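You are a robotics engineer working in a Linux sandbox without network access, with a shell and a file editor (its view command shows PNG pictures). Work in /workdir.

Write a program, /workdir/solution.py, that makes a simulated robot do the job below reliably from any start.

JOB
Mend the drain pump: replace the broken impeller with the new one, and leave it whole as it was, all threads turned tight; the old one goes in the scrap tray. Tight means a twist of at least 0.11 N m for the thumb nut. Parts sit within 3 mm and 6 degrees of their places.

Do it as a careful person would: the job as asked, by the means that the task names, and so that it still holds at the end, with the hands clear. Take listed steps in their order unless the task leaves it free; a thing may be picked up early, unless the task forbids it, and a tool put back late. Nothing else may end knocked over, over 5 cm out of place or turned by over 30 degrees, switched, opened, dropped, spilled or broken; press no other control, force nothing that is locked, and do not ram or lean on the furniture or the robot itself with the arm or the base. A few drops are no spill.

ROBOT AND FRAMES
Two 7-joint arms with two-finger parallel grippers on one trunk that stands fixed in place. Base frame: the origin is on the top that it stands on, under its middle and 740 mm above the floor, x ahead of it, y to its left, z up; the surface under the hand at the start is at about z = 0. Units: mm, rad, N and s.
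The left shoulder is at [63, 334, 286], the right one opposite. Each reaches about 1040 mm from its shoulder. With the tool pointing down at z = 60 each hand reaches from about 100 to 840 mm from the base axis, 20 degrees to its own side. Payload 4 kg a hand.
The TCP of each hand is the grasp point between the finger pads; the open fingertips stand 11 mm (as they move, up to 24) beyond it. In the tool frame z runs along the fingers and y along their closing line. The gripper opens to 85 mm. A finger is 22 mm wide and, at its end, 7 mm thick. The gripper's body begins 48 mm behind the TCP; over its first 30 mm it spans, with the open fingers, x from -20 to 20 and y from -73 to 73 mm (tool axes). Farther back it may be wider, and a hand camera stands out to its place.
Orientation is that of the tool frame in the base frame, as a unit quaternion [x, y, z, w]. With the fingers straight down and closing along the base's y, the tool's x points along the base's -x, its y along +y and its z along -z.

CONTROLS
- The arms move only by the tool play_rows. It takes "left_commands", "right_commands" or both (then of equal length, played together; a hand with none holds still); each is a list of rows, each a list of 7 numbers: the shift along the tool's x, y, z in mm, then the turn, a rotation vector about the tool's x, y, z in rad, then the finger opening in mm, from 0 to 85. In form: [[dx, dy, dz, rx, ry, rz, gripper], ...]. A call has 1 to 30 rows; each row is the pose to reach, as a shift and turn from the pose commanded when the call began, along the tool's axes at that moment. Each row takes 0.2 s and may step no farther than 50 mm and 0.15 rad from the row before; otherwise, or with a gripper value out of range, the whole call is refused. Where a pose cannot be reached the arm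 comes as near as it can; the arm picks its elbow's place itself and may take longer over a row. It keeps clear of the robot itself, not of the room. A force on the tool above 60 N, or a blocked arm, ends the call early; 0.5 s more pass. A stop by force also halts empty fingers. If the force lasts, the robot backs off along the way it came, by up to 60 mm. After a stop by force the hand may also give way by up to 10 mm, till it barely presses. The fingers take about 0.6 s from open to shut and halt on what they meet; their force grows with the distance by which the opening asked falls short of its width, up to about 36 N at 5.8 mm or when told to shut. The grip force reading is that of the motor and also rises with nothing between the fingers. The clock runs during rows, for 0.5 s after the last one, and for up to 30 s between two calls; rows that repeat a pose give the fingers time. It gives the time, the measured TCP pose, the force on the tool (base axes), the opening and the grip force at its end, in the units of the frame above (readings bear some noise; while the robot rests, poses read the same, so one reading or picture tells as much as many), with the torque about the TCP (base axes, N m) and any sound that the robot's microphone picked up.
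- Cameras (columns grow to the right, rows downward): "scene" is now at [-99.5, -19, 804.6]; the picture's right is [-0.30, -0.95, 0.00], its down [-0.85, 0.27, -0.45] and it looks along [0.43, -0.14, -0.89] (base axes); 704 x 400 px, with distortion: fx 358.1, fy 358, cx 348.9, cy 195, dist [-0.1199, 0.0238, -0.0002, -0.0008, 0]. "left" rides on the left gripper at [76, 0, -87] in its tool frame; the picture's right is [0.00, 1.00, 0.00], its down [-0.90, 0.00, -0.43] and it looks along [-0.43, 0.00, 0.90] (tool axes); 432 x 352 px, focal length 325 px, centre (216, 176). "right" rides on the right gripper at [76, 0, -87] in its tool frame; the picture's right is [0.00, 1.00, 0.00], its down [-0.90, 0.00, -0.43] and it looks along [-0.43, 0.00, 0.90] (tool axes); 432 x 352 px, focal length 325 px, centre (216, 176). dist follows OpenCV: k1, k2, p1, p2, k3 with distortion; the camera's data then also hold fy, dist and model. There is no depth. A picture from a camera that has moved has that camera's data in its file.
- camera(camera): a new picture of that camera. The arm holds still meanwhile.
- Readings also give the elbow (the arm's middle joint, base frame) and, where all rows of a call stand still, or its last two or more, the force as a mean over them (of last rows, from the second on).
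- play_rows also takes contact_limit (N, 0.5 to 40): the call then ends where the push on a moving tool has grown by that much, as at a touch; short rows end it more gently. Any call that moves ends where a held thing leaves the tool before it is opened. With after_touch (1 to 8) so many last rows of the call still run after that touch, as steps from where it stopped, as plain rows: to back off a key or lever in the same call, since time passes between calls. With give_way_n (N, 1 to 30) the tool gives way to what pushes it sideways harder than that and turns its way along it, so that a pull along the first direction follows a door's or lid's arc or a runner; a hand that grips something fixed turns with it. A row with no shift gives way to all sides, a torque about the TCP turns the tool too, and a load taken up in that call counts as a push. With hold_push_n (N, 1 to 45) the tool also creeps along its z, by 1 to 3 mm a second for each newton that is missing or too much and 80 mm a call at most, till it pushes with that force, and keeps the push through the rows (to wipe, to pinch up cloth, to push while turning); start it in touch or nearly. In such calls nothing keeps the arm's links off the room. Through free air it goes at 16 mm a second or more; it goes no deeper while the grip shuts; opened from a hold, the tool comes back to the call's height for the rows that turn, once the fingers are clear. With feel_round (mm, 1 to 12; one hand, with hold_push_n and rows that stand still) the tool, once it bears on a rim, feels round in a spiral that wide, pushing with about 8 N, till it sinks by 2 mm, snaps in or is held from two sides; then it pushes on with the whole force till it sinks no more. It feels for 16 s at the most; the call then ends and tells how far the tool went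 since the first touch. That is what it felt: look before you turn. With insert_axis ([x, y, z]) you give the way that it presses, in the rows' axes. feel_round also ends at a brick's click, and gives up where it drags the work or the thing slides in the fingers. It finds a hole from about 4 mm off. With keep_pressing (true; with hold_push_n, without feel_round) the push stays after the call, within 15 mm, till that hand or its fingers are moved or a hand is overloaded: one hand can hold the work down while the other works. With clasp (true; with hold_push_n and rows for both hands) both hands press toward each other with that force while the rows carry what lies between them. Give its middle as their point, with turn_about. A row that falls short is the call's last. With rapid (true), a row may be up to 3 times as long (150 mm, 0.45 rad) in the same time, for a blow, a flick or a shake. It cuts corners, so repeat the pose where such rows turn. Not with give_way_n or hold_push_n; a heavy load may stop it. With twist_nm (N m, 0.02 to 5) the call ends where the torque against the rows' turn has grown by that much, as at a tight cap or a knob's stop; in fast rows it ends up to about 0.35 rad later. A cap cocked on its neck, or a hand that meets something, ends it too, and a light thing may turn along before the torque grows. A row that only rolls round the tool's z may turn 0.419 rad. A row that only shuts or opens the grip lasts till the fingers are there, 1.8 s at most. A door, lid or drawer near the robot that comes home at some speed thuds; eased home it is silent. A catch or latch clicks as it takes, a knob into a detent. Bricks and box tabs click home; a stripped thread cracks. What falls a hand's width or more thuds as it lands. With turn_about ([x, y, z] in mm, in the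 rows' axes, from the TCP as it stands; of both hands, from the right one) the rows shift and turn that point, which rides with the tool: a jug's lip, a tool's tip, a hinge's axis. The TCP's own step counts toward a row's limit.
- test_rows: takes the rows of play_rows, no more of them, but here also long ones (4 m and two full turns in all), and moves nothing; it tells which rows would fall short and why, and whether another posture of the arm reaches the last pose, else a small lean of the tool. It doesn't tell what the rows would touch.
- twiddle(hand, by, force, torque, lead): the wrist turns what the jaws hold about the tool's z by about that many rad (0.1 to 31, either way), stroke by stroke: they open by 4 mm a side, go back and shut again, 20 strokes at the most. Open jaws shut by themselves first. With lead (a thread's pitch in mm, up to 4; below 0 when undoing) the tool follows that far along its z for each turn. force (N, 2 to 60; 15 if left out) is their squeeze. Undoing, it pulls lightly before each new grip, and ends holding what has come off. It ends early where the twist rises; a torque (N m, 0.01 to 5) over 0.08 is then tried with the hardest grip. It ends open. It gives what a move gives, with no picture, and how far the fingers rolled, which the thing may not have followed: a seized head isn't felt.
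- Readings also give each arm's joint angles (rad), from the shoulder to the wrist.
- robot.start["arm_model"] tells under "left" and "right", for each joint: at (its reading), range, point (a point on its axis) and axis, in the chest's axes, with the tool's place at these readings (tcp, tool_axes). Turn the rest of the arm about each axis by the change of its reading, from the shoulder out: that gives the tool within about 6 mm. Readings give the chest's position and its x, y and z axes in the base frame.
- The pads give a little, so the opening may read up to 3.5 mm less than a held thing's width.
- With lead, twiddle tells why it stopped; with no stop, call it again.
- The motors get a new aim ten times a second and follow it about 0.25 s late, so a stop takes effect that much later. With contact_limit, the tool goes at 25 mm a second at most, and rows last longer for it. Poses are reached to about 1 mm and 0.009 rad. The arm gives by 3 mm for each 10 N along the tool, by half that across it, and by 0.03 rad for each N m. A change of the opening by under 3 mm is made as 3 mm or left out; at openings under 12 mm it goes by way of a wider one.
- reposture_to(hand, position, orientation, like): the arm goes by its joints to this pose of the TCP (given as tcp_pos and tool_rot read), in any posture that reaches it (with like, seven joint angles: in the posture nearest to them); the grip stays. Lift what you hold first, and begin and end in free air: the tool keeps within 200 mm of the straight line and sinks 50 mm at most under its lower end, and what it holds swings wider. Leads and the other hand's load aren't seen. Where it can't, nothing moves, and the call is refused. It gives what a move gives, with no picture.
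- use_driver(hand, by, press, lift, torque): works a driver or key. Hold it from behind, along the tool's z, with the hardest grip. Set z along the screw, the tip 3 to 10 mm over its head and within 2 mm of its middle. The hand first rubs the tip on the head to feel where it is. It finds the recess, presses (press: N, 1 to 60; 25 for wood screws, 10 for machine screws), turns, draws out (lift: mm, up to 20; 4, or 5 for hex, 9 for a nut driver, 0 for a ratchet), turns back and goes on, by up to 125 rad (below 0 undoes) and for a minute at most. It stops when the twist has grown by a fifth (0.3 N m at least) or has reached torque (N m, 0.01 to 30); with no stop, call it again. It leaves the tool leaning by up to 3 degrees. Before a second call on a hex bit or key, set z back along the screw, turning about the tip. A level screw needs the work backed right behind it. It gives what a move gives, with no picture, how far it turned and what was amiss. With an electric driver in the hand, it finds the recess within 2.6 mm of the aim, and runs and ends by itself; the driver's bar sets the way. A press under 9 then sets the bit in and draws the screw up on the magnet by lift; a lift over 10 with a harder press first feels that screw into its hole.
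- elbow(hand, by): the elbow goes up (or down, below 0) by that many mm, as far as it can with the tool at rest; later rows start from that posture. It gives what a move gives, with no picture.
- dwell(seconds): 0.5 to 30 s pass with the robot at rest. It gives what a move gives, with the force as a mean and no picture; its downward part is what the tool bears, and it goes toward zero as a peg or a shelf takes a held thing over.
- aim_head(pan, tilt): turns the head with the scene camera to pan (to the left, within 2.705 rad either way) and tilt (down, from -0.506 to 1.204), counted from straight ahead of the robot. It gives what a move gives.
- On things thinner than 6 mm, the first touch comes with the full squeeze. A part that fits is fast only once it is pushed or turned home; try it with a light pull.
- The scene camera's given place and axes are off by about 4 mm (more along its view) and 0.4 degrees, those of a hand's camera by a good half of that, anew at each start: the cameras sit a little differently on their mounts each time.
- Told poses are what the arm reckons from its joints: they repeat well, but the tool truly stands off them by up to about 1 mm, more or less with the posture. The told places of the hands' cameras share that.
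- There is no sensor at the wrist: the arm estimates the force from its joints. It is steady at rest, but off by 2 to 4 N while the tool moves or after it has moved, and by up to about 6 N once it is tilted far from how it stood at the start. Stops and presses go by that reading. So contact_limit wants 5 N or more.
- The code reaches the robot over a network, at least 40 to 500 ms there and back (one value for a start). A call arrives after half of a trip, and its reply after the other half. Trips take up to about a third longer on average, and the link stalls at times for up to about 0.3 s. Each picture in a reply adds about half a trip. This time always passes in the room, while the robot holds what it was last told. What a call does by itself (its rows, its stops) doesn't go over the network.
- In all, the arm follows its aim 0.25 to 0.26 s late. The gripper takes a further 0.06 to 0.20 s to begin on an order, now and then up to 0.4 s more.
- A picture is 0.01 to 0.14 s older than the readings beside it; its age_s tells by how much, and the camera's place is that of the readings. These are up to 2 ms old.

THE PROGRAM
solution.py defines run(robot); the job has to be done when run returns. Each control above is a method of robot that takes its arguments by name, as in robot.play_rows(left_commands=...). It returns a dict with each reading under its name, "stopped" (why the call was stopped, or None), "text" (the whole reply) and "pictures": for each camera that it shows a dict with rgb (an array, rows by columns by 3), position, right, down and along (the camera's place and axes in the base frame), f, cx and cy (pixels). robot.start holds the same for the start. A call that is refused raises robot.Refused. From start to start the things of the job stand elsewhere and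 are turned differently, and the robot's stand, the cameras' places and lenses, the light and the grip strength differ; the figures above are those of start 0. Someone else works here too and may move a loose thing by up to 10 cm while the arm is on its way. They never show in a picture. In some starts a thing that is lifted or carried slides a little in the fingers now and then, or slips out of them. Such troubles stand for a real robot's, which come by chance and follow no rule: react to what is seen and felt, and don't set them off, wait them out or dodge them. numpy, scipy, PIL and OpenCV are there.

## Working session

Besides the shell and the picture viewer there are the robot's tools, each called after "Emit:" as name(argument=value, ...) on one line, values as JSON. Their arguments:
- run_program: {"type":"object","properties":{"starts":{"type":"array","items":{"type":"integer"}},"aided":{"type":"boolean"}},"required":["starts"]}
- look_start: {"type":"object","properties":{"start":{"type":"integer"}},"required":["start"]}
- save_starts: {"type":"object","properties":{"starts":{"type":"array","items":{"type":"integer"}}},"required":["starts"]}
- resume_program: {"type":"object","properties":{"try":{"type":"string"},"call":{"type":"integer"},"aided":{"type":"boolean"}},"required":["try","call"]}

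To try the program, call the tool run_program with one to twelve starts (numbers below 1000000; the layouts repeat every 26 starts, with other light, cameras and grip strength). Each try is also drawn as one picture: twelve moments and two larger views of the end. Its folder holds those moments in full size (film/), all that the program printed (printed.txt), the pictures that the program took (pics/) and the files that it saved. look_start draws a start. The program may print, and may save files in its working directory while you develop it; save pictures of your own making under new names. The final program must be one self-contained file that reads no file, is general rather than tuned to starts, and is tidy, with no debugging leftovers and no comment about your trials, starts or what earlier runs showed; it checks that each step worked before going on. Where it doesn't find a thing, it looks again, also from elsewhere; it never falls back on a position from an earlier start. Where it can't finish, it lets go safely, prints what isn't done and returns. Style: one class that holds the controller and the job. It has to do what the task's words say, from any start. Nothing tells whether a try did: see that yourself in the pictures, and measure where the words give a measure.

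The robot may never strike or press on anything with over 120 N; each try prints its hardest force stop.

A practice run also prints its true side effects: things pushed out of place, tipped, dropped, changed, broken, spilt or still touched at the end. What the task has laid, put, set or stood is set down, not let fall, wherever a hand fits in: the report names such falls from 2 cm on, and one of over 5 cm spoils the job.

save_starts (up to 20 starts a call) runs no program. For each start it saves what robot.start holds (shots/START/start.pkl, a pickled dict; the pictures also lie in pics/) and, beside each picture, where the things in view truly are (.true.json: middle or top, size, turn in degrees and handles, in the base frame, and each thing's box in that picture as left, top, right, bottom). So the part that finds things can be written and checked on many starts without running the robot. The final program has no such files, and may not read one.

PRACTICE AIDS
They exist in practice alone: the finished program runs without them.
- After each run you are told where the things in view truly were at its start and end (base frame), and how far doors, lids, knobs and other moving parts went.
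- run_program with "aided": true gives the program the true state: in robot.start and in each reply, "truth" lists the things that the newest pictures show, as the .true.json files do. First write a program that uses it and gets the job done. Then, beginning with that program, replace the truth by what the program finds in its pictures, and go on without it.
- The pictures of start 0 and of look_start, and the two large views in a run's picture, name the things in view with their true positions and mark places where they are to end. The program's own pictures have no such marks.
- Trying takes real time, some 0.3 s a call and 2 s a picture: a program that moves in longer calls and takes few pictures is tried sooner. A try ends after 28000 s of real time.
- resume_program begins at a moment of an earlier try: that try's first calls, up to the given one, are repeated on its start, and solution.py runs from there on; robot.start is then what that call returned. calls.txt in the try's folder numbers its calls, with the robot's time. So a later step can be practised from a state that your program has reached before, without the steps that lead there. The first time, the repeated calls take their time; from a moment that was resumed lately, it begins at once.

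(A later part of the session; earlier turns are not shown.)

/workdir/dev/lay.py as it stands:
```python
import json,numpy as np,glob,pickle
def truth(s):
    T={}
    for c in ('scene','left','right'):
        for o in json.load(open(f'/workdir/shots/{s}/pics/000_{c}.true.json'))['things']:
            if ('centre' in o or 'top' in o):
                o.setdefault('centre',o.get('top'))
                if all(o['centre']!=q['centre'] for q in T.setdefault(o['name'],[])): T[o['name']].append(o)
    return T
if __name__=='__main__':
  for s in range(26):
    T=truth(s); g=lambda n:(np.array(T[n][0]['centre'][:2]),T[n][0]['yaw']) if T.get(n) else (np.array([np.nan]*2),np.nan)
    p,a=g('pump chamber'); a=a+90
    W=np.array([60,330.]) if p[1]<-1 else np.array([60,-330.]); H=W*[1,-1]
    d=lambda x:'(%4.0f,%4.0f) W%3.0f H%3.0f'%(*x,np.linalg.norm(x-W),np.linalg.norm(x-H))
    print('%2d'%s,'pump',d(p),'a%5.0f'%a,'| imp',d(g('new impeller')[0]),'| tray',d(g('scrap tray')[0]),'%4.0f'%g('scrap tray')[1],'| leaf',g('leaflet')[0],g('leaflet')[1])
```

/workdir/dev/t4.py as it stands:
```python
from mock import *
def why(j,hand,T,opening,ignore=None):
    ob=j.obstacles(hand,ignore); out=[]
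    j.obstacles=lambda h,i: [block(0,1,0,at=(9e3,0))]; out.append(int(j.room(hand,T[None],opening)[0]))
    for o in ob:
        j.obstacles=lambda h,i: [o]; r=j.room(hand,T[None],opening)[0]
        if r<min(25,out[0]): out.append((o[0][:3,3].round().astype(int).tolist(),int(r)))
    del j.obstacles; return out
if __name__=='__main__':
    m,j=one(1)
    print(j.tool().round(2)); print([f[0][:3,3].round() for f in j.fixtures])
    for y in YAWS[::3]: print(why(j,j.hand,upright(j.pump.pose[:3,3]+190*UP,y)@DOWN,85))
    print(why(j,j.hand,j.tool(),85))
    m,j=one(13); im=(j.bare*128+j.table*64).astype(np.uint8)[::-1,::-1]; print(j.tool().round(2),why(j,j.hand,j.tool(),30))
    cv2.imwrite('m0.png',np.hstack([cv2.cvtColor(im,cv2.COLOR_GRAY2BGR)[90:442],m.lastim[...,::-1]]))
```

```bash
cd /workdir/dev; cat src/e_find* src/f_handle*
```

```text
    # ------------------------------------------------------------------ looking for things

    def survey(self):
        views, (ahead, _) = [], self.reading['head pan, tilt']
        for pan in -1.6, -0.55, 0.55, 1.6:
            self.robot.aim_head(pan=pan, tilt=1.2)
            views.append(self.look('scene'))
        self.reading = self.robot.aim_head(pan=ahead, tilt=1.2)
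        return views

    def places_to_look(self, part):
        """Where a thing may be: at its last place, where the head sees its colour, or where the head sees nothing."""
        near = self.pump.pose if part.pose is None else part.pose
        if part.pose is not None:
            yield near
        views = self.survey()
        yield from self.hints(views, part)
        green = np.any([self.from_above(view, 'green', 0) for view in views], 0)
        size = 2 * (part.shape.core // CELL) - 1
        hidden = GRID[cv2.erode(np.uint8(self.table & ~green), np.ones((size, size))) > 0]
        while len(hidden):
            at = hidden[norm(hidden - near[:3, 3], axis=1).argmin()]
            hidden = hidden[norm(hidden - at, axis=1) > 100]
            yield upright(at)

    def find(self, part):
        """Searches the table for a thing with the hands' cameras."""
        if self.held:
            self.lay(self.held)
            if self.held:
                return
        for place in self.places_to_look(part):
            aims = (upright(place[:3, 3] * (1, 1, 0), YAWS[::2, None]) @ pitched(LEANS) @ DOWN).reshape(-1, 4, 4)
            hands = [self.hand, OTHER[self.hand]]
            if self.go_over(drawn_back(aims, 200), 0, OPEN, hands=hands) is not None and self.recognise(self.look(), part):
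                return
        raise RuntimeError(f'the {part.name} is not to be found')

    def observe(self, thing):
        """Looks at a thing under the hand; where it is not there, searches for it and gives None."""
        view = self.look()
        if self.held:
            self.check_hold(view)
        if self.recognise(view, thing):
            return view
        self.find(thing)
        return None

    def get_ready(self):
        """Finds the pump, raises the arms, maps the table and calibrates the working hand's camera."""
        views = [self.develop(self.robot.start['pictures']['scene'], 'scene')]
        self.map_table(views)
        if not self.recognise(views[0], self.pump):
            views += self.survey()
            self.map_table(views)
            if not any(self.recognise(view, self.pump) for view in views[1:]):
                raise RuntimeError('the pump is not to be found')
        self.main = 'left' if self.pump.pose[1, 3] < 0 else 'right'
        for hand in OTHER[self.main], self.main:
            self.stow(hand)
        views += self.survey()
        self.map_table(views)
        self.map_walls()
        self.map_leaflet(views)
        for thing in self.tray, self.new:
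            thing.pose = next(iter(self.hints(views, thing)), None)
        self.use(self.main)
        self.calibrate()
        self.home = self.pump.pose

    def calibrate(self):
        """Finds how the camera really sits on the hand, from views of the pump with the wrist turned differently."""
        views, poses = [], []
        for twist, height in (180, 260), (60, 190), (300, 190), (180, 190), (120, 220), (240, 220):
            goals = upright(self.pump.pose[:3, 3] + height * UP, YAWS) @ DOWN
            costs = 30 * abs(self.polar(self.hand, goals)[:, 3] - np.radians(twist))
            view = self.go_over(goals, 0, OPEN, costs=costs) is not None and self.observe(self.pump)
            if view and self.hand == self.main:
                views, poses = zip(*[(seen, pose) for seen, pose in zip([*views, view], [*poses, self.pump.pose])
                                     if apart(pose, self.pump.pose) < 20])
            self.use(self.main)
            if len(views) == 4:
                views[0].doubt = np.array([2, 2, 4, 0.004, 0.004, 0.004])
                self.pump.pose, self.lens[self.main] = self.fit(views, self.pump, self.pump.pose, STANDING, poses)
                self.map_table(views)
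                return
        raise RuntimeError('the pump cannot be seen from enough sides')

    # ------------------------------------------------------------------ taking and placing

    @staticmethod
    def grasps(shape, leans):
        """Tool poses that hold a part, in its frame. A leaning hand turns about a point just above its fingertips."""
        pivots = np.multiply.outer(np.maximum(shape.tips, 0.7 + 11 * abs(np.sin(leans))) + 6 * np.cos(leans), UP)
        tools = upright(pivots, shape.grips[:, None]) @ pitched(leans) @ DOWN
        return drawn_back(tools, np.interp(shape.width, *FINGERTIP) - 6).reshape(-1, 4, 4)

    def reach_for(self, part, hands):
        """Puts the open fingers round a part; tells whether that worked."""
        on_pump = part.place == 'pump'
        holder = self.pump if on_pump else part
        grasps, costs = self.grasps(part.shape, LEANS[:1] if on_pump else LEANS), 0
        if not on_pump and part.shape.period == TURN:
            there = self.room(self.main, self.pump.pose @ part.seat @ grasps, part.shape.opening, self.pump)
            costs = 20 * (there < 0) - there.clip(0, 20) / 2
        before = holder.pose
        goal = self.go_over(self.pose_of(part) @ grasps, STAND_OFF, part.shape.opening, holder, costs, hands)
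        if goal is None:
            self.find(holder)
            return False
        if not self.observe(holder):
            return False
        goal = holder.pose @ inv(before) @ goal
        change = inv(self.tool()) @ goal
        if norm(change[:2, 3]) > 8 or norm(rotvec(change)) > 0.25:
            return False
        self.move(drawn_back(goal, 28), goal, step=8, contact_limit=8)
        if norm((inv(self.tool()) @ goal)[:3, 3]) > 0.8:
            self.move(goal, contact_limit=8)
        if norm((inv(self.tool()) @ goal)[:3, 3]) > 2.5:
            self.release(part.shape.opening, STAND_OFF)
            return False
        return True

    def take(self, part):
        """Grips the part between the fingers; tells whether it is held."""
        hold = inv(self.tool()) @ self.pose_of(part)
        if not self.squeeze(part):
            self.release(part.shape.opening, STAND_OFF)
            return False
        hold[1, 3] = 0
        self.held, part.place, part.hold, part.pose, part.rise = part, 'hand', hold, None, 0
        return True

    def put(self, part, place):
        part.place, part.pose = place, None if place == 'pump' else self.standing(self.pose_of(part))
        self.release(part.shape.width + 8 if place == 'tray' else part.shape.opening, STAND_OFF)

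    @staticmethod
    def standing(pose):
        return upright(pose[:3, 3] * (1, 1, 0), np.arctan2(pose[1, 0], pose[0, 0]))

    def pick(self, part):
        """Lifts a part from the table, by the hand that is to use it if that can reach it."""
        taker = part.taker or self.main
        if part.pose is None:
            self.find(part)
        if self.reach_for(part, [taker, OTHER[taker]]) and self.take(part):
            self.move(drawn_back(self.tool(), STAND_OFF))

    def places(self, part, reserved):
        """Free poses for a part on the table, with costs: best near the pump, roomy and easy for the hands."""
        shape, pump = part.shape, self.pump.pose[:3, 3]
        free = np.minimum(CELL * cv2.distanceTransform(np.uint8(self.bare), cv2.DIST_L2, 5),
                          self.distances(GRID + UP, self.obstacles(self.hand) + reserved))
        spots = GRID[::5, ::5][((free > shape.core + 10) & (norm(GRID - pump, axis=2) < 700))[::5, ::5]]
        costs = 0.03 * norm(spots - pump, axis=1)
        grasps = [(part.taker or self.main, frame())]
        if grasps[0][0] != self.hand:
            grasps.append((self.hand, pitched(np.arcsin(part.hold[0, 2]))))
        for hand, lean in grasps:
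            tools = self.hanging(hand, spots + 25 * UP)
            ease = np.sort([self.room(hand, tools @ upright(yaw=roll) @ lean, shape.opening) for roll in ROLLS], 0)[-2]
            costs += 100 * (ease < 3) - 0.4 * ease.clip(None, 30)
        for share in 0.3, 0.5, 0.7, 0.9:
            between = self.hanging(self.main, pump + share * (spots - pump) + 200 * UP)
            costs += 20 * (self.room(self.main, between, shape.opening) < 0)
        poses = upright(spots[np.argsort(costs)[:600], None], YAWS).reshape(-1, 4, 4)
        cells = (carry(poses, np.concatenate(shape.solids)[::4]) - GRID[0, 0])[..., 1::-1] / CELL
        margins = self.sample(free, cells).min(1)
        costs = np.repeat(np.sort(costs)[:600], len(YAWS)) - 0.5 * margins.clip(None, 30)
        best = [index for index in np.argsort(costs) if margins[index] > 10][:3000]
        if not best:
            raise RuntimeError(f'there is no free place for the {part.name}')
        return poses[best], costs[best]

    def lay(self, part):
        """Sets the held part down on bare table, keeping the best places for larger parts that are yet to come."""
        shape, reserved = part.shape, []
        for thing in self.chamber, self.cover:
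            if thing.place == self.old.place == 'pump':
                best = self.places(thing, reserved)[0][0]
                reserved += [(centre, half, radius + 8) for centre, half, radius in placed(best, *thing.shape.blocks)]
        poses, costs = self.places(part, reserved)
        goal = self.go_over(poses @ inv(part.hold), STAND_OFF, shape.opening, costs=costs)
        if goal is None:
            raise RuntimeError(f'there is no free place for the {part.name}')
        view = self.look()
        self.check_hold(view)
        pose = goal @ part.hold
        goal = raised(goal, shape.radius * np.sin(tilt_of(pose)) - pose[2, 3])
        if self.looks_bare(view, pose):
            if self.lower(goal, (5, 7)) < 5:
                self.put(part, 'table')
            else:
                self.bare &= norm(GRID - pose[:3, 3], axis=2) > shape.core
                self.move(drawn_back(goal, STAND_OFF))

    def discard(self, part):
        """Sets the held part down in the scrap tray, or lays it out for the other hand if that is too far."""
        if self.tray.pose is None:
            self.find(self.tray)
            return
        before = self.tray.pose
        tilts = frame(np.multiply.outer(part.shape.radius * abs(np.sin(LEANS)), UP), np.outer(LEANS, part.hold[1, :3]))
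        goals = (before @ upright(TRAY.floor * UP, YAWS[:, None]) @ tilts @ inv(part.hold)).reshape(-1, 4, 4)
        goal = self.go_over(goals, 2 * STAND_OFF, part.shape.width + 8)
        if goal is None:
            part.taker = OTHER[self.hand]
            self.lay(part)
        elif self.observe(self.tray) and apart(before, self.tray.pose) < 8:
            goal = self.tray.pose @ inv(before) @ goal
            if self.room(self.hand, goal[None], part.shape.width + 8)[0] > -1 and norm(rotvec(inv(self.tool()) @ goal)) < 0.3:
                self.move(drawn_back(goal, STAND_OFF))
                if self.lower(goal, (5, 7)) < 8:
                    self.put(part, 'tray')
                else:
                    self.move(drawn_back(goal, STAND_OFF))

    def recover(self):
        """Finds out where a part that left the fingers has come to lie."""
        part, pose = self.held, self.pose_of(self.held)
        print(f'The {part.name} slipped from the fingers.')
        part.place, part.pose = 'table', self.standing(pose)
        self.release(part.shape.opening, STAND_OFF)
        if apart(pose, self.pump.pose @ part.seat) < 15:
            self.inspect(part)
        else:
            self.find(part)
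```

```bash
cd /workdir/dev; cat src/g_pump* src/h_job*; cat tail.py; cat build.sh mk.sh
```

```text
    # ------------------------------------------------------------------ work on the pump

    def inspect(self, part):
        """Looks from above how far a part stands over its seat in the pump; if it is not there, searches for it."""
        part.place, part.pose, part.rise = 'pump', None, 0
        for _ in range(3):
            goals = upright(self.pose_of(part)[:3, 3] * (1, 1, 0) + 180 * UP, YAWS) @ DOWN
            near = self.hand == self.main and norm(self.tool()[:3, 3] - goals[0, :3, 3]) < 45
            there = near or self.go_over(goals, 0, part.shape.opening, hands=[self.main]) is not None
            if there and (view := self.observe(self.pump)):
                break
        else:
            raise RuntimeError(f'the {part.name} cannot be checked')
        rise = self.rise_of(view, part)
        if rise is None:
            part.place, part.pose = 'table', self.standing(self.pose_of(part))
            self.find(part)
        elif rise > 2.5:
            part.rise = rise

    def shift_pump(self, goal):
        """Drags the pump to a pose nearby, holding it by the inlet's tube."""
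        for _ in range(4):
            if not 2 < np.hypot(apart(goal, self.pump.pose), 50 * yaw_of(inv(goal) @ self.pump.pose)) < 40:
                return
            if self.reach_for(self.cover, [self.main]):
                before = self.tool()
                if self.squeeze(self.cover):
                    self.move(goal @ inv(self.pump.pose) @ before, step=2, contact_limit=15)
                self.pump.pose = self.standing(self.tool() @ inv(before) @ self.pump.pose)
                self.release(COVER.opening, STAND_OFF)
                self.observe(self.pump)

    def make_room(self):
        """Moves the pump a little if a nut stands too near an arm's column for the hand to turn there."""
        shifts = np.array([(x, y, 0) for x, y in product(range(-32, 33, 4), repeat=2) if np.hypot(x, y) < 33])
        poses = frame(shifts) @ self.pump.pose
        nuts = carry(poses, np.c_[STUDS, [0] * 3])[..., :2]
        space = norm(nuts - SHOULDER[OTHER[self.main]][:2], axis=2).min(1)
        rim = carry(poses, np.linspace(PLATE[[0, 1, 3, 2]], PLATE[[1, 3, 2, 0]], 8).reshape(-1, 3))
        free = self.distances(rim, self.obstacles(self.main, self.pump)).min(1)
        steps = norm(shifts, axis=1)
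        if space[steps.argmin()] < 127:
            costs = steps + 5 * (137 - space).clip(0) + 0.5 * (40 - free).clip(0) + 20 * (8 - free).clip(0)
            self.shift_pump(poses[costs.argmin()])

    def roll(self, angle, opening, sink=0.0):
        """Sets the fingers, then rolls and sinks the tool slowly till it rests; tells whether it got there."""
        goal = self.tool() @ upright(yaw=angle)
        shares = np.r_[np.linspace(0, 1, int(abs(angle) / 0.19) + 2), 1]
        stopped = self.send([[0, 0, share * sink, 0, 0, share * angle, opening] for share in shares])
        return not stopped and norm(rotvec(inv(self.tool()) @ goal)) < 0.15

    def spin(self, nut, height):
        """Runs the nut between the open fingers along its thread by a height; tells whether each stroke took it."""
        angle, opening = -TURN * height / PITCH, NUT.opening - 3
        back, forth = self.free_rolls()[::int(np.sign(angle))]
        if abs(forth - back) < 0.3:
            raise RuntimeError(f'there is no room to turn the {nut.name}')
        strokes = int(np.ceil(angle / (forth - back)))
        for stroke in range(strokes):
            if not self.roll(-angle / strokes if stroke else back, opening):
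                return False
            if stroke % 4 == 1 and self.recognise(self.look(), self.pump) and apart(self.tool(), self.pose_of(nut)) > 5:
                return False
            if not self.roll(angle / strokes, SHUT, -height / strokes) or abs(self.width() - NUT.width) > 3:
                return False
        return self.roll(-angle / strokes / 2, opening)

    def wiggle(self, angle, sink, swings):
        """Twists the held impeller to and fro on its shaft while the hand sinks or rises."""
        turns = angle * np.sin(np.linspace(0, TURN, 13)[1:])
        for _ in range(0, swings, 2):
            if self.send([[0, 0, sink * (k + 1) / 6 / swings, 0, 0, turn, SHUT] for k, turn in enumerate(turns)]):
                return

    def remove(self, part):
        """Takes a part off the pump."""
        if not self.reach_for(part, [self.main]):
            return
        if part.shape is NUT:
            if not self.spin(part, max(THREAD_START - self.pose_of(part)[2, 3], 0) + 1.3):
                self.put(part, 'pump')
                self.inspect(part)
                return
            part.rise = max(part.rise, THREAD_START - part.seat[2, 3])
            self.recognise(self.look(), self.pump)
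        seated, before = self.tool(), self.pump.pose
        if not self.take(part):
            self.inspect(part)
            return
        clear = raised(seated, max(STUD_TOP + 8 - self.pose_of(part)[2, 3], 8))
        if part.shape is IMPELLER:
            self.wiggle(0.55, part.seat[2, 3] - SHAFT_TOP - 3, 12)
        for push in 7, 9:
            if not self.move(clear, step=4, contact_limit=push):
                break
        risen = self.tool()[2, 3] > clear[2, 3] - 3
        if risen and self.recognise(self.look(), self.pump) and apart(before, self.pump.pose) < 6:
            self.move(raised(self.tool(), 22))
        else:
            self.lower(seated, (8,))
            self.put(part, 'pump')
            self.inspect(part)

    def enter(self, part, seat):
        """Lowers the held part onto its studs or shaft; tells whether they went into it."""
        def over(height):
            return raised(self.pump.pose @ seat @ inv(part.hold), height - seat[2, 3])

        entry = part.shape.entry
        for _ in range(4):
            self.move(over(entry + 8), step=8, contact_limit=8)
            view = self.look()
            self.check_hold(view)
            if not self.recognise(view, self.pump) or apart(over(entry), self.tool()) > 6 or tilt_of(part.hold) > 0.06:
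                break
            self.move(over(entry + 5), over(entry + 2), step=3)
            self.lower(over(seat[2, 3]), (6,))
            if self.pose_of(part)[2, 3] < entry - 2.5:
                return True
        self.move(raised(self.tool(), HOVER - self.pose_of(part)[2, 3]))
        return False

    def install(self, part):
        """Puts the held part on the pump and brings it home; lays it down for a new grip if that does not work."""
        shape, goal = part.shape, None
        rest = THREAD_START if shape is NUT else part.seat[2, 3]
        seats = upright((*part.seat[:2, 3], rest), np.arange(0, TURN - 0.01, shape.period) if shape.period else YAWS)
        goals = self.pump.pose @ seats @ inv(part.hold)
        if self.hand == self.main and tilt_of(part.hold) < 0.06:
            costs = 0.05 * apart(goals @ CAMERA, self.pump.pose)
            goal = self.go_over(goals, HOVER - rest, shape.opening, self.pump, costs)
        if goal is None:
            self.lay(part)
            return
        seat, before = seats[abs(goals - goal).sum((1, 2)).argmin()], self.pump.pose
        if not self.observe(self.pump) or apart(before, self.pump.pose) > 10 or tilt_of(part.hold) > 0.06:
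            return
        if not self.enter(part, seat):
            self.lay(part)
            return

        def gap():
            return self.pose_of(part)[2, 3] - rest

        if shape is NUT:
            self.held, part.place, part.rise = None, 'pump', 0
            self.spin(part, part.seat[2, 3] - rest + 0.3)
        else:
            for push in 8, 10, 12:
                if gap() > 1.2:
                    self.move(raised(self.tool(), 2))
                    self.lower(raised(self.tool(), -gap()), (push,))
        if shape is IMPELLER:
            if gap() > 1.2:
                self.wiggle(0.3, gap() + 2, 2 * int(gap() / 3 + 1))
            self.lower(raised(self.tool(), -gap()), (16,))
        self.put(part, 'pump')

    def tighten(self, nut):
        """Turns a nut until the torque is reached; gives how far it went, or infinity if it did not get tight."""
        if not any(self.reach_for(nut, [self.main]) for _ in range(5)):
            raise RuntimeError(f'the {nut.name} cannot be gripped')
        turned, stopped, elbow = 0, '', self.reading[self.hand + '_elbow'][2]
        while turned < 3 * TURN and not stopped:
            back, forth = self.free_rolls()
            self.roll(max(back, min(forth - 2, 0)), NUT.opening - 3)
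            self.reading = self.robot.twiddle(hand=self.hand, by=max(min(forth - back, 1.2), 0.1), force=20,
                                              torque=TIGHT, lead=PITCH)
            turned, stopped = turned + max(abs(self.reading['fingers rolled']), 0.1), self.reading['stopped'] or ''
            sunk = elbow - self.reading[self.hand + '_elbow'][2]
            if sunk > 30:
                self.reading = self.robot.elbow(hand=self.hand, by=sunk)
        self.release(NUT.opening, STAND_OFF)
        return turned if 'torque' in stopped else np.inf

    # ------------------------------------------------------------------ the job

    def transfer(self, part, destination):
        """Gets a part to the table, the tray or the pump, one checked step at a time."""
        deliver = dict(table=self.lay, tray=self.discard, pump=self.install)[destination]
        for _ in range(24):
            if part.place == destination:
                return
            try:
                dict(pump=self.remove, table=self.pick, hand=deliver)[part.place](part)
            except InterruptedError:
                self.recover()
        raise RuntimeError(f'the {part.name} did not get to the {destination}')

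    def refit(self, part):
        """Puts a part into the pump, and again if it is not seen to sit on its seat."""
        for _ in range(4):
            self.transfer(part, 'pump')
            self.inspect(part)
            if part.place == 'pump' and not part.rise:
                return
            if part.shape is not NUT or part.rise > 7.5:
                self.transfer(part, 'table')
            elif part.place == 'pump' and self.reach_for(part, [self.main]):
                self.spin(part, 1 - part.rise)
                self.put(part, 'pump')
        raise RuntimeError(f'the {part.name} does not go onto its seat')

    def tighten_nuts(self):
        """Tightens the nuts in turn until all three, one after the other, were found tight."""
        tight = 0
        for nut in 4 * self.nuts[::-1]:
            turned = self.tighten(nut)
            tight = tight + 1 if turned < 0.8 else int(turned < np.inf)
            if tight == len(self.nuts):
                return
        raise RuntimeError('the thumb nuts do not get tight')

    def withdraw(self):
        """Sets down what is still held and lifts the hand clear."""
        if self.held:
            try:
                self.transfer(self.held, 'table')
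            except RuntimeError:
                if self.held:
                    self.lower(raised(self.tool(), -self.pose_of(self.held)[2, 3]), (6,))
                    self.release(OPEN, STAND_OFF)
        if self.hand:
            self.move(raised(self.tool(), max(0, 220 - self.tool()[2, 3])), contact_limit=15)

    def run(self):
        steps = [('surveying the table', self.get_ready), ('making room to turn the nuts', self.make_room)]
        steps += [(f'taking off the {part.name}', self.transfer, part, 'table')
                  for part in (*self.nuts, self.cover, self.chamber)]
        steps += [('putting the broken impeller in the scrap tray', self.transfer, self.old, 'tray')]
        steps += [(f'fitting the {part.name}', self.refit, part) for part in (self.new, self.chamber, self.cover)]
        steps += [('making room to turn the nuts', self.make_room)]
        steps += [(f'fitting the {nut.name}', self.refit, nut) for nut in self.nuts[::-1]]
        steps += [('tightening the thumb nuts', self.tighten_nuts)]
        steps += [('moving the pump back to its place', lambda: self.shift_pump(self.home))]
        for done, (_, action, *arguments) in enumerate(steps):
            try:
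                action(*arguments)
            except (RuntimeError, self.robot.Refused) as trouble:
                print(f'Stopped: {trouble}. Not done:', '; '.join(step[0] for step in steps[done:]) + '.')
                break
        else:
            print('The pump is mended.')
        self.withdraw()


def run(robot):
    PumpRepair(robot).run()


# ---------------------------------------------------------------- development logging
import time, traceback, pickle
np.set_printoptions(suppress=True, precision=1, linewidth=220, floatmode='fixed')
LOG = open('log.txt', 'w', buffering=1)
def say(*a): print(*a, file=LOG)
def pp(T): return 'None' if T is None else '(%.1f %.1f %.1f y%.1f t%.1f)' % (*T[:3, 3], np.degrees(yaw_of(T)), np.degrees(tilt_of(T)))
def short(x):
    if hasattr(x, 'name'): return x.name
    if isinstance(x, np.ndarray): return pp(x) if x.shape == (4, 4) else str(x.shape)
    if isinstance(x, Record): return 'view'
    if isinstance(x, (float, np.floating)): return '%.2f' % x
    if isinstance(x, (tuple, list)): return '[' + ','.join(map(short, x)) + ']'
    return str(x)
def tpose(o):
    a = np.radians(o['yaw'] + 90); c = np.array((o.get('centre') or o['top'])[:2], float)
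    if o['name'] == 'inlet cover': c = c - 14.4 * np.array([np.cos(a), np.sin(a)])
    return upright((*c, o['foot_top_z'][0] if 'foot_top_z' in o else 0), a)
class Spy:
    def __init__(s, r): s.r, s.start, s.Refused, s.n, s.t, s.truth, s.job, s.pics, s.t0 = r, r.start, r.Refused, 0, 0, None, None, 0, time.time()
    def __getattr__(s, name):
        def call(**kw):
            s.n += 1
            try: rep = getattr(s.r, name)(**kw)
            except Exception as e:
                say('      #%d %s REFUSED %s' % (s.n, name, e)); raise
            s.t = rep.get('time', s.t)
            if name == 'camera':
                s.truth = rep.get('truth'); s.pics += 1; say('      #%d camera %s' % (s.n, kw['camera']))
            elif name == 'test_rows':
                if 'fall short' in rep['text']: say('      #%d test' % s.n, rep['text'][:260].replace('\n', ' '))
            elif name != 'aim_head':
                h = kw.get('hand') or [k for k in kw if k.endswith('_commands')][0].split('_')[0]
                T = frame(rep[h + '_tcp_pos'], Rotation.from_quat(rep[h + '_tool_rot']).as_rotvec())
                extra = [l for l in rep['text'].split('\n') if l and not l.startswith(('left_', 'right_', 'time', 'chest', 'head', 'stopped')) and 'joints allow' not in l]
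                rows = kw.get(h + '_commands')
                say('      #%d t%.0f %s %s' % (s.n, s.t, name[:4], h[0]), 'n%d' % len(rows) if rows else '', 'cl%s' % kw['contact_limit'] if 'contact_limit' in kw else '', pp(T),
                    'F', np.array(rep[h + '_force']), 'Mz%.2f' % rep[h + '_moment'][2], 'w%.1f' % rep[h + '_gripper_width'], 'q3,7 %.1f %.1f' % (rep[h + '_joint angles'][2], rep[h + '_joint angles'][6]), 'E%d,%d,%d' % tuple(rep[h + '_elbow']) if h + '_elbow' in rep else '',
                    ('STOP ' + rep['stopped'][:90]) if rep['stopped'] else '', ' | '.join(extra)[:200])
            return rep
        return call
def run(robot):
    spy = Spy(robot); job = PumpRepair(spy); depth = [0]
    def true_of(part, P):
        key = part.name.rstrip(' 123')
        if part is job.pump: c = [tpose(o) for o in spy.truth or [] if 'pump' in o['name'] and 'chamber' not in o['name'] and ('centre' in o or 'top' in o)]
        else: c = [tpose(o) for o in spy.truth or [] if o['name'] == key and ('centre' in o or 'top' in o)]
        return 'true ' + pp(min(c, key=lambda T: apart(T, P))) if c and P is not None else ''
    def wrap(name, quiet=False):
        f = getattr(job, name)
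        def g(*a, **k):
            if not quiet: say(' ' * depth[0] + '> %s %s  t%.0f real %.0f' % (name, ' '.join(map(short, a)), spy.t, time.time() - spy.t0))
            depth[0] += 1
            try: r = f(*a, **k)
            finally: depth[0] -= 1
            if name == 'recognise': say('     rec', a[1].name, r, pp(a[1].pose), true_of(a[1], a[1].pose), ' '.join(scores))
            elif name == 'check_hold': say('     hold', job.held.name, pp(job.held.hold), 'at', pp(job.pose_of(job.held)), true_of(job.held, job.pose_of(job.held)), ' '.join(scores))
            elif name == 'match': scores.append('%.2f' % r[1])
            elif name == 'calibrate': say('     lens', job.lens[job.main][:3, 3], 1000 * rotvec(job.lens[job.main]), pp(job.pump.pose), 'tray', pp(job.tray.pose), 'new', pp(job.new.pose), 'leaf', pp(job.fixtures[-1][0]), len(job.fixtures))
            elif name == 'travel':
                if not r: say('     travel failed', pp(a[0]))
            elif r is not None: say('     %s =' % name, short(r), ' '.join(scores) if name == 'rise_of' else '')
            if name in ('recognise', 'check_hold', 'rise_of'): scores.clear()
            return r
        setattr(job, name, g)
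    scores = []
    for n in 'get_ready calibrate find lay pick remove install discard spin wiggle tighten recover inspect put withdraw stow'.split(): wrap(n)
    for n in 'recognise check_hold match rise_of go_over travel free_rolls lower looks_bare reach_for take'.split(): wrap(n, True)
    try: globals().get('experiment', PumpRepair.run)(job)
    except Exception: say(traceback.format_exc()); print('EXCEPTION', traceback.format_exc()[-400:])
    say('END t%.0f calls %d pics %d real %.0f' % (spy.t, spy.n, spy.pics, time.time() - spy.t0))
#!/bin/bash
cd /workdir; cat dev/src/[a-h]_*.py > solution.py; [ "$1" = dev ] && cat dev/tail.py >> solution.py; python -m py_compile solution.py && wc -l solution.py
#!/bin/bash
export OMP_NUM_THREADS=1 OPENBLAS_NUM_THREADS=1; cd /workdir/dev
echo "$@" | tr ' ' '\n' | timeout 570 xargs -P2 -n2 python mock.py 2>&1 | grep -v "is mended" | sed -E 's/calibrate //; s/remove:1 lay:1 remove:2 lay:2 remove:3 lay:3 remove:cove lay:cove remove:cham lay:cham remove:impe/../; s/pick:cham install:cham pick:cove install:cove pick:3 install:3 pick:2 install:2 pick:1 install:1/../; s/Not done.*//; s/:impe//g' | cut -c1-400
```

```bash
cd /workdir/dev; sed -i "s/inspect put withdraw stow'/inspect put withdraw stow shift_pump make_room enter'/" tail.py; cat mock.py; ./mk.sh $(seq 0 25)
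```

```text
"""offline stand-in for the robot: kinematics, crude contact, flat rendering"""
from tv import *
import lay, lib, traceback
class Refused(Exception): pass
COL=dict(pump=(70,68,72),tray=(190,50,45),old=(150,100,45),new=(225,222,210),chamber=(140,135,140),cover=(215,205,185),nut=(40,80,160))
class Mock:
    Refused=Refused
    def __init__(m,s,seed=0,mover=None,slip=None):
        m.rng=np.random.default_rng(seed+s); st=pickle.load(open(f'/workdir/shots/{s}/start.pkl','rb')); T=lay.truth(s)
        m.w=PumpRepair(Record(start=st)); w=m.w; m.st=st
        g=lambda n:tpose(T[n][0])
        w.pump.pose=g('pump chamber'); w.pump.pose[2,3]=0; w.new.pose=g('new impeller'); w.tray.pose=g('scrap tray'); w.tray.pose[2,3]=0; w.new.pose[2,3]=0
        L=g('leaflet') if 'leaflet' in T else upright((-195,190*np.sign(w.pump.pose[1,3]),0),np.pi)
        m.leaf=L@frame((-96,0,0)); m.leaf[2,3]=0
        c,h,r=block(0,305,1,(0,210)); m.true_fix=[(m.leaf@pitched(LEAFLET.slope)@c,h,r)]
        for at in (1485,0),(0,1930):
            c,h,r=block(0,1500,0,(1000,1000),at); m.true_fix.append((w.pump.pose@c,h,r))
        w.fixtures=m.true_fix
        m.T={h:frame(st[h+'_tcp_pos'],Rotation.from_quat(st[h+'_tool_rot']).as_rotvec()) for h in SIDE}
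        m.q={h:np.array(st[h+'_joint angles']) for h in SIDE}; m.g={h:85. for h in SIDE}; m.head=st['head pan, tilt']; m.t=0; m.held={h:None for h in SIDE}
        for p in w.things:
            if p.place=='pump': p.pose=w.pump.pose@p.seat; p.place='table'; p.on=True
            else: p.on=False
            p.thread=6.5 if p.shape is NUT else 0
        m.lens={h:frame(m.rng.normal(0,[1,1,2.5]),m.rng.normal(0,.003,3)) for h in SIDE}
        m.mover=mover; m.slip=slip; m.minroom=99; m.where=None; m.calls=0; m.pics=0; m.notes=[]; m.grasps=0; m.lean=0
        m.start=dict(m.read(),pictures=dict(scene=m.render('scene')))
    def note(m,*a): m.notes.append('%.0f '%m.t+' '.join(map(str,a)))
    def read(m,stopped=None):
        m.calls+=1; r=dict(time=m.t,stopped=stopped,text='',pictures={}); r['head pan, tilt']=list(m.head)
        for h in SIDE:
            r[h+'_tcp_pos']=list(m.T[h][:3,3]); r[h+'_tool_rot']=list(Rotation.from_matrix(m.T[h][:3,:3]).as_quat()); r[h+'_joint angles']=list(m.q[h]); r[h+'_gripper_width']=m.g[h]; r[h+'_elbow']=[0,0,600]; r[h+'_force']=[0,0,0]; r[h+'_moment']=[0,0,0]
        return r
    def render(m,cam):
        w=m.w
        if cam=='scene':
            told=upright((-100,-19,805),m.head[0])@pitched(np.pi/2+m.head[1])@upright(yaw=-np.pi/2); C=told@frame(m.rng.normal(0,2,3),m.rng.normal(0,.004,3)); f,W,H=358,704,400
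        else: told=m.T[cam]@CAMERA; C=told@m.lens[cam]; f,W,H=325,432,352
        k=2; im=np.zeros((H*k,W*k,3),np.uint8); im[:]=(150,105,60); ctr=np.array([W/2,H/2])
        def px(P):
            l=(P-C[:3,3])@C[:3,:3]
            if (l[:,2]<20).any():
                a,b=l[l[:,2]>=20],l[l[:,2]<20]
                if not len(a): return None
                t=(a[:,None,2]-20)/(a[:,None,2]-b[None,:,2]); l=np.r_[a,(a[:,None]+t[...,None]*(b[None]-a[:,None])).reshape(-1,3)]
            return ((f*l[:,:2]/l[:,2:]+ctr)*k-.5).clip(-30000,30000)
        def fill(P,c):
            u=px(P)
            if u is not None: cv2.fillConvexPoly(im,cv2.convexHull(np.round(u*16).astype(np.int32)),tuple(float(x) for x in np.clip(c,0,255)),cv2.LINE_8,4)
        fill(carry(w.pump.pose,np.array([(x,y,0.) for x in(-245,480) for y in(-620,620)])),(160,175,120))
        items=[(5,carry(m.leaf,bar(0,193,420,0,2)),(215,205,185),0),(100,carry(m.leaf@pitched(LEAFLET.slope),bar(0,1,420,0,305)),(235,230,215),0)]
        for p in w.things:
            key='nut' if p.shape is NUT else [n for n in COL if n!='nut' and getattr(w,n) is p][0]; c=np.array(COL[key],float)
            for i,sd in enumerate(p.shape.solids):
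                P=carry(p.pose,sd); cc=np.array((200,200,205.)) if key=='pump' and i==0 else np.array((170,160,150.)) if key=='pump' and i>1 else c
                items.append((P[:,2].max(),P,cc*(.8-.07*(i%3)),0))
                if key!='tray': items.append((P[:,2].max()+.01,P[sd[:,2]>sd[:,2].max()-.01],cc*(1-.1*(i%2)),0))
            for i,rg in enumerate(sorted(p.shape.rings,key=lambda r:-np.ptp(r[:,0]))):
                P=carry(p.pose,rg); small=np.ptp(rg[:,0])<25 and len(rg)>8 and abs(np.ptp(rg[:,0])-13.8)>1
                items.append((P[:,2].max()+.02+.001*i,P,c*(.45 if small else 1.1),0))
        for h in SIDE: items.append((300,drum(47,0,340,SHOULDER[h][:2]),(225,222,220),0))
        items.append((150,drum(50,0,150),(70,72,95),0))
        if cam in SIDE: items+=[(900,carry(m.T[cam],s*(0.9,1,1)+(0,np.sign(s[0,1])*1.5,-1.5)),(35,33,30),0) for s in w.fingers(m.g[cam])]
        for z,P,c,_ in sorted(items,key=lambda i:i[0]): fill(P,c)
        im=cv2.resize(im,(W,H),interpolation=cv2.INTER_AREA); m.pics+=1; m.lastim=im
        return dict(rgb=im,position=told[:3,3],right=told[:3,0],down=told[:3,1],along=told[:3,2],f=f,cx=W/2,cy=H/2)
    def camera(m,camera): m.t+=.5; return dict(pictures={camera:m.render(camera)},text='')
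    def aim_head(m,pan,tilt): m.head=[pan,tilt]; m.t+=2; return m.read()
    def check(m,h,T):
        w=m.w; w.held=None; th=w.things; w.things=[]; w.fixtures=m.true_fix; r=w.room(h,T[None],m.g[h])[0]
        pts=carry(T,w.balls(m.g[h])[:,:3]); sz=w.balls(m.g[h])[:,3]; best=99
        for c,half,rad in m.true_fix:
            b=abs((pts-c[:3,3])@c[:3,:3])-half; best=min(best,(norm(b.clip(0),axis=1)-rad-sz).min())
        w.things=th
        if best<m.minroom: m.minroom=best; m.where=(h,T[:3,3].round(),round(m.t))
    def reach(m,h,T):
        d=norm(drawn_back(T,WRIST)[:3,3]-SHOULDER[h])
        w=m.w; w.held=None; b=w.balls(m.g[h]); pts=carry(T,b[:,:3]); col=min((norm(pts[:,:2]-s[:2],axis=1)-b[:,3]+1000*(pts[:,2]>380)).min() for s in SHOULDER.values())
        return 243<d<734 and col>58
    def reposture_to(m,hand,position,orientation,like):
        m.T[hand]=frame(position,Rotation.from_quat(orientation).as_rotvec()); m.q[hand]=np.array(like); m.t+=2; m.check(hand,m.T[hand]); return m.read()
    def test_rows(m,**kw):
        (k,rows),=kw.items(); h=k.split('_')[0]; assert len(rows)<=30; m.t+=.3
        bad=[i+1 for i,r in enumerate(rows) if not m.reach(h,m.T[h]@frame(r[:3],r[3:6]))]
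        return dict(text=f'would fall short: row {bad[0]}' if bad else 'every row is in reach')
    def support(m,p):
        w=m.w; P=p.pose; low=p.shape.radius*np.sin(tilt_of(P))
        if apart(P,w.pump.pose)<75:
            seats=[n.seat for n in w.nuts] if p.shape is NUT else [p.seat]; S=w.pump.pose@min(seats,key=lambda s:apart(P,w.pump.pose@s))
            e=apart(P,S)+(50*abs((yaw_of(P)-yaw_of(S)+np.pi)%TURN-np.pi) if p.shape.period==TURN else 0)
            if e<1.5 or P[2,3]<p.shape.entry-1: return (102-min(p.thread,6) if p.shape is NUT else S[2,3]),S
            return p.shape.entry,None
        return (4 if apart(P,w.tray.pose)<30 else 0)+low,None
    def play_rows(m,contact_limit=None,**kw):
        (k,rows),=kw.items(); h=k.split('_')[0]; w=m.w
        if not 1<=len(rows)<=30: raise Refused('rows')
        prev=np.zeros(6)
        for r in rows:
            d=np.array(r[:6])-prev; prev=np.array(r[:6])
            if norm(d[:3])>50 or norm(d[3:])>(.419 if norm(d[3:5])<1e-6 else .15) or not 0<=r[6]<=85: raise Refused(f'step {d}')
        T0=m.T[h]; noise=frame(m.rng.normal(0,.3,3)*(norm(rows[-1][:2])>1e-9)); stopped=None; prev=np.zeros(6)
        for r in rows:
            T=noise@T0@frame(r[:3],r[3:6]); roll=r[5]-prev[5]; m.t+=max(.2,abs(roll)/1.15,norm(np.array(r[:3])-prev[:3])/25 if contact_limit else 0); prev=np.array(r[:6])
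            if not m.reach(h,T): m.note('out of reach',h,T[:3,3]); continue
            m.T[h]=T; m.check(h,T); p=m.held[h]
            if p is w.cover and p.on and all(n.thread>0 for n in w.nuts):
                D=T@p.hold@inv(p.pose); D=w.standing(D@w.pump.pose)@inv(w.pump.pose)
                for o in w.things:
                    if o.on or o is w.pump: o.pose=D@o.pose
            elif p is not None:
                if p.shape is NUT and p.on and abs(roll)>.01 and norm(r[:2])<1e-9:
                    p.thread=float(np.clip(p.thread+roll/TURN,0,6.5)); p.pose[2,3]=102-min(p.thread,6); p.hold=inv(T)@p.pose
                elif p.shape is NUT and p.thread>0 and (T@p.hold)[2,3]>p.pose[2,3]+2: stopped='force'; m.note('pulled threaded nut',p.thread); break
                else:
                    p.pose=T@p.hold; z,S=m.support(p); p.on=S is not None and p.pose[2,3]<p.shape.entry
                    if p.pose[2,3]<z-.01:
                        m.T[h]=raised(T,z-p.pose[2,3]); p.pose=m.T[h]@p.hold; p.on=S is not None
                        if contact_limit: stopped='the force on the tool changed by as much as was asked'; break
                    if m.slip is not None and m.slip==m.grasps and apart(p.pose,w.pump.pose)>130 and p.pose[2,3]>40:
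                        m.slip=None; m.note('SLIP',p.name); p.pose=w.standing(p.pose); m.held[h]=None; m.g[h]=0; stopped='the held thing left the tool'; break
            if r[6]>m.g[h]+1 and p is not None:
                m.held[h]=None; z,S=m.support(p)
                if p.pose[2,3]-z>3: m.note('fall',p.name,p.pose[2,3]-z)
                p.pose=upright((*(p.pose if S is None else S)[:2,3],z-p.shape.radius*np.sin(tilt_of(p.pose))*(S is None)),yaw_of(S if S is not None and p.shape.period==TURN else p.pose))
            if m.held[h] is None:
                if abs(r[6]-m.g[h])>3: m.t+=.6
                was=m.g[h]; m.g[h]=r[6]
                if r[6]<was-1:
                    for p in w.things[2:]:
                        hold=inv(T)@p.pose; gp=hold@frame(p.shape.tips*UP+6*UP); tip=np.interp(p.shape.width,*FINGERTIP)-6
                        if r[6]<p.shape.width<was+1 and abs(gp[0,3])<8 and abs(gp[1,3])<(was-p.shape.width)/2+.5 and abs(gp[2,3]-tip)<9:
                            if not(p.shape is NUT and p.on): hold[1,3]=0; m.grasps+=1; m.lean=max(m.lean,np.degrees(tilt_of(T)))
                            p.hold=hold; m.held[h]=p; m.g[h]=p.shape.width; break
            if m.mover is not None and m.held[h] is None:
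                p=w.things[m.mover]
                if not p.on and apart(p.pose,T)<30 and T[2,3]<75 and m.g[h]>p.shape.width+3 and r[2]>0:
                    for _ in range(200):
                        a=m.rng.uniform(0,TURN); N=frame((90*np.cos(a),90*np.sin(a),0))@p.pose; l=(inv(w.pump.pose)@N)[:2,3]; lf=(inv(m.leaf)@N)[:2,3]; R=p.shape.radius
                        if all(apart(N,o.pose)>R+o.shape.radius+8 for o in w.things if o is not p) and l[0]>-235+R and abs(l[1])<600-R and l[0]<470-R and min(norm(N[:2,3]-s[:2]) for s in [*SHOULDER.values(),np.zeros(3)])>R+75 and not(-R<lf[0]<193+R and abs(lf[1])<210+R):
                            p.pose=N; m.note('MOVED',p.name,N[:2,3]); break
                    m.mover=None
        m.t+=.8
        try: m.q[h]=lib.ik(h,m.T[h][:3,3],m.T[h][:3,:3])
        except Exception: pass
        if not np.isfinite(m.q[h]).all(): m.q[h]=np.nan_to_num(m.q[h])
        return m.read(stopped)
    def twiddle(m,hand,by,force,torque,lead):
        p=min(m.w.nuts,key=lambda n:apart(n.pose,m.T[hand])); d=min(by,(6.5-p.thread)*TURN+.1); p.thread=min(6.5,p.thread+d/TURN); p.pose[2,3]=102-min(6,p.thread); m.T[hand]=m.T[hand]@upright(yaw=d); m.g[hand]=31; m.t+=8
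        m.q[hand]=lib.ik(hand,m.T[hand][:3,3],m.T[hand][:3,:3])
        return dict(m.read('the twist at the wrist rose to the torque asked for' if d<by else None),**{'fingers rolled':d})
def one(s,**kw):
    m=Mock(s,**kw); j=PumpRepair(m); t=time.time(); log=[]
    for name in 'use find lay pick remove install discard spin tighten recover calibrate shift_pump'.split():
        def wrap(f,name=name):
            def g(*a):
                if name!='use' or a[0]!=j.hand: log.append('%s%s'%(name,''.join(':'+(x.name.split()[-1][:4] if hasattr(x,'name') else str(x)[:5] if not isinstance(x,np.ndarray) else str((x-j.pump.pose)[:2,3].round())) for x in a)))
                return f(*a)
            return g
        setattr(j,name,wrap(getattr(j,name)))
    fr=j.free_rolls; arcs=[]
    def g():
        r=fr(); arcs.append(int(np.degrees(r[1]-r[0]))); return r
    j.free_rolls=g
    try: j.run()
    except Exception: traceback.print_exc()
    w=m.w; ok=all(p.on for p in w.things[3:]) and apart(w.old.pose,w.tray.pose)<15 and all(n.thread>6.4 for n in w.nuts)
    print(s,'OK' if ok else 'FAIL','sim %.0f real %.0f calls %d pics %d minroom %.0f lean %.0f'%(m.t,time.time()-t,m.calls,m.pics,m.minroom,m.lean),m.where if m.minroom<25 else '','arcs',arcs[:3],m.notes[:8],'\n   ',' '.join(l for l in log if not l.startswith(('spin','tighten')))[:900],flush=True)
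    if not ok: cv2.imwrite(f'/workdir/dev/mock{s}.png',m.lastim[...,::-1])
    return m,j
if __name__=='__main__':
    for a in sys.argv[1:]:
        v=[int(x) if x else None for x in a.split(',')]+[None,None]
        one(v[0],mover=v[1],slip=v[2])
0 OK sim 1409 real 52 calls 343 pics 83 minroom 44 lean 0  arcs [264, 264, 141] [] 
    use:left shift_pump:[ 0. 28.] .. discard pick pick install .. shift_pump:[ -0. -28.]
2 OK sim 1426 real 56 calls 352 pics 82 minroom 34 lean 22  arcs [264, 136, 204] [] 
    use:left .. discard discard pick pick install lay pick install .. shift_pump:[ 0. -0.]
1 OK sim 1410 real 51 calls 342 pics 80 minroom 21 lean 0 ('right', array([300., 215.,  28.]), 774) arcs [264, 264, 136] [] 
    use:right .. discard discard pick pick install .. shift_pump:[-0. -0.]
3 OK sim 1376 real 55 calls 317 pics 79 minroom 48 lean 29  arcs [264, 264, 264] ['676 out of reach left [   6.16 -242.44  153.58]', '676 out of reach left [   6.16 -242.44  115.85]', '676 out of reach left [   6.16 -242.44   78.12]'] 
    use:left .. discard discard discard pick pick install lay pick install .. shift_pump:[ 0. -0.]
4 OK sim 1398 real 41 calls 336 pics 79 minroom 19 lean 0 ('right', array([315., 260.,  28.]), 765) arcs [264, 264, 136] [] 
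    use:right .. discard discard pick install .. shift_pump:[-0. -0.]
6 OK sim 1409 real 41 calls 342 pics 80 minroom 43 lean 0  arcs [264, 136, 264] [] 
    use:left .. discard discard pick pick install .. shift_pump:[ 0. -0.]
5 OK sim 1421 real 54 calls 346 pics 82 minroom 23 lean 8 ('left', array([ 315., -205.,   23.]), 708) arcs [264, 136, 264] [] 
    use:left .. discard discard pick pick install lay pick install .. shift_pump:[ 0. -0.]
7 OK sim 1340 real 55 calls 309 pics 78 minroom 54 lean 29  arcs [264, 264, 264] ['637 out of reach left [ 79.54 243.82 334.81]', '637 out of reach left [ 79.68 241.39 334.81]'] 
    use:left .. discard discard pick pick install lay pick install .. shift_pump:[ 0. -0.]
8 OK sim 1400 real 54 calls 336 pics 83 minroom 43 lean 0  arcs [264, 156, 264] [] 
    use:right shift_pump:[ 20. -12.] .. discard discard pick pick install .. shift_pump:[-20.  12.]
10 OK sim 1400 real 55 calls 343 pics 80 minroom 55 lean 0  arcs [264, 204, 136] ['687 out of reach right [176.83 361.84 260.27]'] 
    use:right .. discard discard pick pick install .. shift_pump:[ 0. -0.]
9 OK sim 1441 real 52 calls 346 pics 84 minroom 33 lean 0  arcs [264, 264, 141] ['699 out of reach left [ 162.64 -324.81   78.54]', '700 out of reach left [ 162.57 -325.16   71.86]', '701 out of reach left [ 162.52 -325.2    64.99]', '701 out of reach left [ 162.48 -325.25   58.12]', '701 out of reach left [ 162.43 -325.3    51.25]', '702 out of reach left [ 162.43 -325.3    44.25]', '702 out of r
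    use:left shift_pump:[ 0. 28.] .. discard discard pick pick install .. shift_pump:[  0. -28.]
11 OK sim 1404 real 52 calls 340 pics 80 minroom 33 lean 0  arcs [264, 135, 264] [] 
    use:right .. discard discard pick pick install .. shift_pump:[ 0. -0.]
Stopped: the right arm cannot make way. 
12 FAIL sim 742 real 42 calls 183 pics 47 minroom 31 lean 22  arcs [264, 264, 141] ['741 out of reach right [323.4  213.08 219.92]'] 
    use:left shift_pump:[ 0. 28.] .. discard discard pick use:right pick install lay pick use:left
14 OK sim 1462 real 57 calls 364 pics 82 minroom 26 lean 0  arcs [264, 218, 136] [] 
    use:right .. discard discard lay pick use:left discard pick use:right pick install .. shift_pump:[ 0. -0.]
13 OK sim 1416 real 53 calls 346 pics 82 minroom 99 lean 22  arcs [264, 136, 264] [] 
    use:left .. discard discard pick pick install lay pick install .. shift_pump:[-0.  0.]
15 OK sim 1336 real 48 calls 303 pics 75 minroom 23 lean 0 ('left', array([286.,  44., 175.]), 737) arcs [264, 264, 264] [] 
    use:left .. discard discard pick install .. shift_pump:[ 0. -0.]
16 OK sim 1330 real 52 calls 302 pics 76 minroom 33 lean 0  arcs [264, 264, 264] [] 
    use:left .. discard discard pick pick install .. shift_pump:[ 0. -0.]
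18 OK sim 1420 real 60 calls 347 pics 81 minroom 37 lean 22  arcs [264, 264, 136] [] 
    use:right .. discard discard pick install lay pick install .. shift_pump:[-0. -0.]
17 OK sim 1405 real 61 calls 338 pics 80 minroom 39 lean 0  arcs [264, 264, 136] ['682 out of reach right [170.57 381.31 299.73]', '682 out of reach right [160.96 336.8  360.44]'] 
    use:right .. discard discard pick pick install .. shift_pump:[-0. -0.]
19 OK sim 1446 real 58 calls 357 pics 82 minroom 46 lean 0  arcs [264, 136, 264] [] 
    use:left .. discard discard pick use:right pick install lay pick use:left install .. shift_pump:[0. 0.]
20 OK sim 1393 real 53 calls 338 pics 80 minroom 99 lean 0  arcs [264, 264, 136] [] 
    use:right .. discard discard pick pick install .. shift_pump:[-0.  0.]
```

```bash
cd /workdir/dev; cat t5.py; (./mk.sh 21 22 23 24 25 > m21.txt &) ; OMP_NUM_THREADS=1 timeout 300 python t5.py 12 2>&1 | tail -40
```

```text
from t4 import *
import mock
tv_=PumpRepair.travel
def travel(j,goal,*beyond):
    r=tv_(j,goal,*beyond)
    if not r and N[0]<6:
        N[0]+=1; print('travel failed',j.hand,j.polar(j.hand,j.tool()),j.polar(j.hand,goal),goal[:3,3],why(j,j.hand,j.tool(),30),why(j,j.hand,goal,30))
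        W=j.ways(goal); print('   ways',len(W),[(len(w),[k for k,T in enumerate(w) if not j.robot.reach(j.hand,T)][:3]) for w in W])
    return r
PumpRepair.travel=travel
go=PumpRepair.go_over
def go_over(j,goals,so,op,ignore=None,costs=0,hands=None):
    r=go(j,goals,so,op,ignore,costs,hands)
    if r is None and N[1]<2:
        N[1]+=1
        for h in hands or [j.hand]:
            room=np.minimum(j.room(h,goals,op,ignore),j.room(h,drawn_back(goals,so),op,ignore)); k=room.argmax(); print('go_over failed',h,len(goals),room.max(),goals[k,:3,3],j.polar(h,goals[k]),why(j,h,goals[k],op,ignore),np.min(costs))
    return r
PumpRepair.go_over=go_over
for a in sys.argv[1:]:
    N=[0,0]; v=[int(x) if x else None for x in a.split(',')]+[None,None]; one(v[0],mover=v[1],slip=v[2])
travel failed right [  1.03 702.46  76.91   2.64   0.19   0.34] [  1.01 330.   420.     3.14   0.     0.  ] [236.46 -51.14 420.  ] [21] [30]
   ways 0 []
Stopped: the right arm cannot make way. Not done: fitting the new impeller; fitting the pump chamber; fitting the inlet cover; making room to turn the nuts; fitting the thumb nut 3; fitting the thumb nut 2; fitting the thumb nut 1; tightening the thumb nuts; moving the pump back to its place.
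12 FAIL sim 742 real 66 calls 183 pics 47 minroom 31 lean 22  arcs [264, 264, 141] ['741 out of reach right [323.4  213.08 219.92]'] 
    use:left calibrate shift_pump:[ 0. 28.] remove:1 lay:1 remove:2 lay:2 remove:3 lay:3 remove:cove lay:cove remove:cham lay:cham remove:impe discard:impe discard:impe pick:impe use:right pick:impe install:impe lay:impe pick:impe use:left
```

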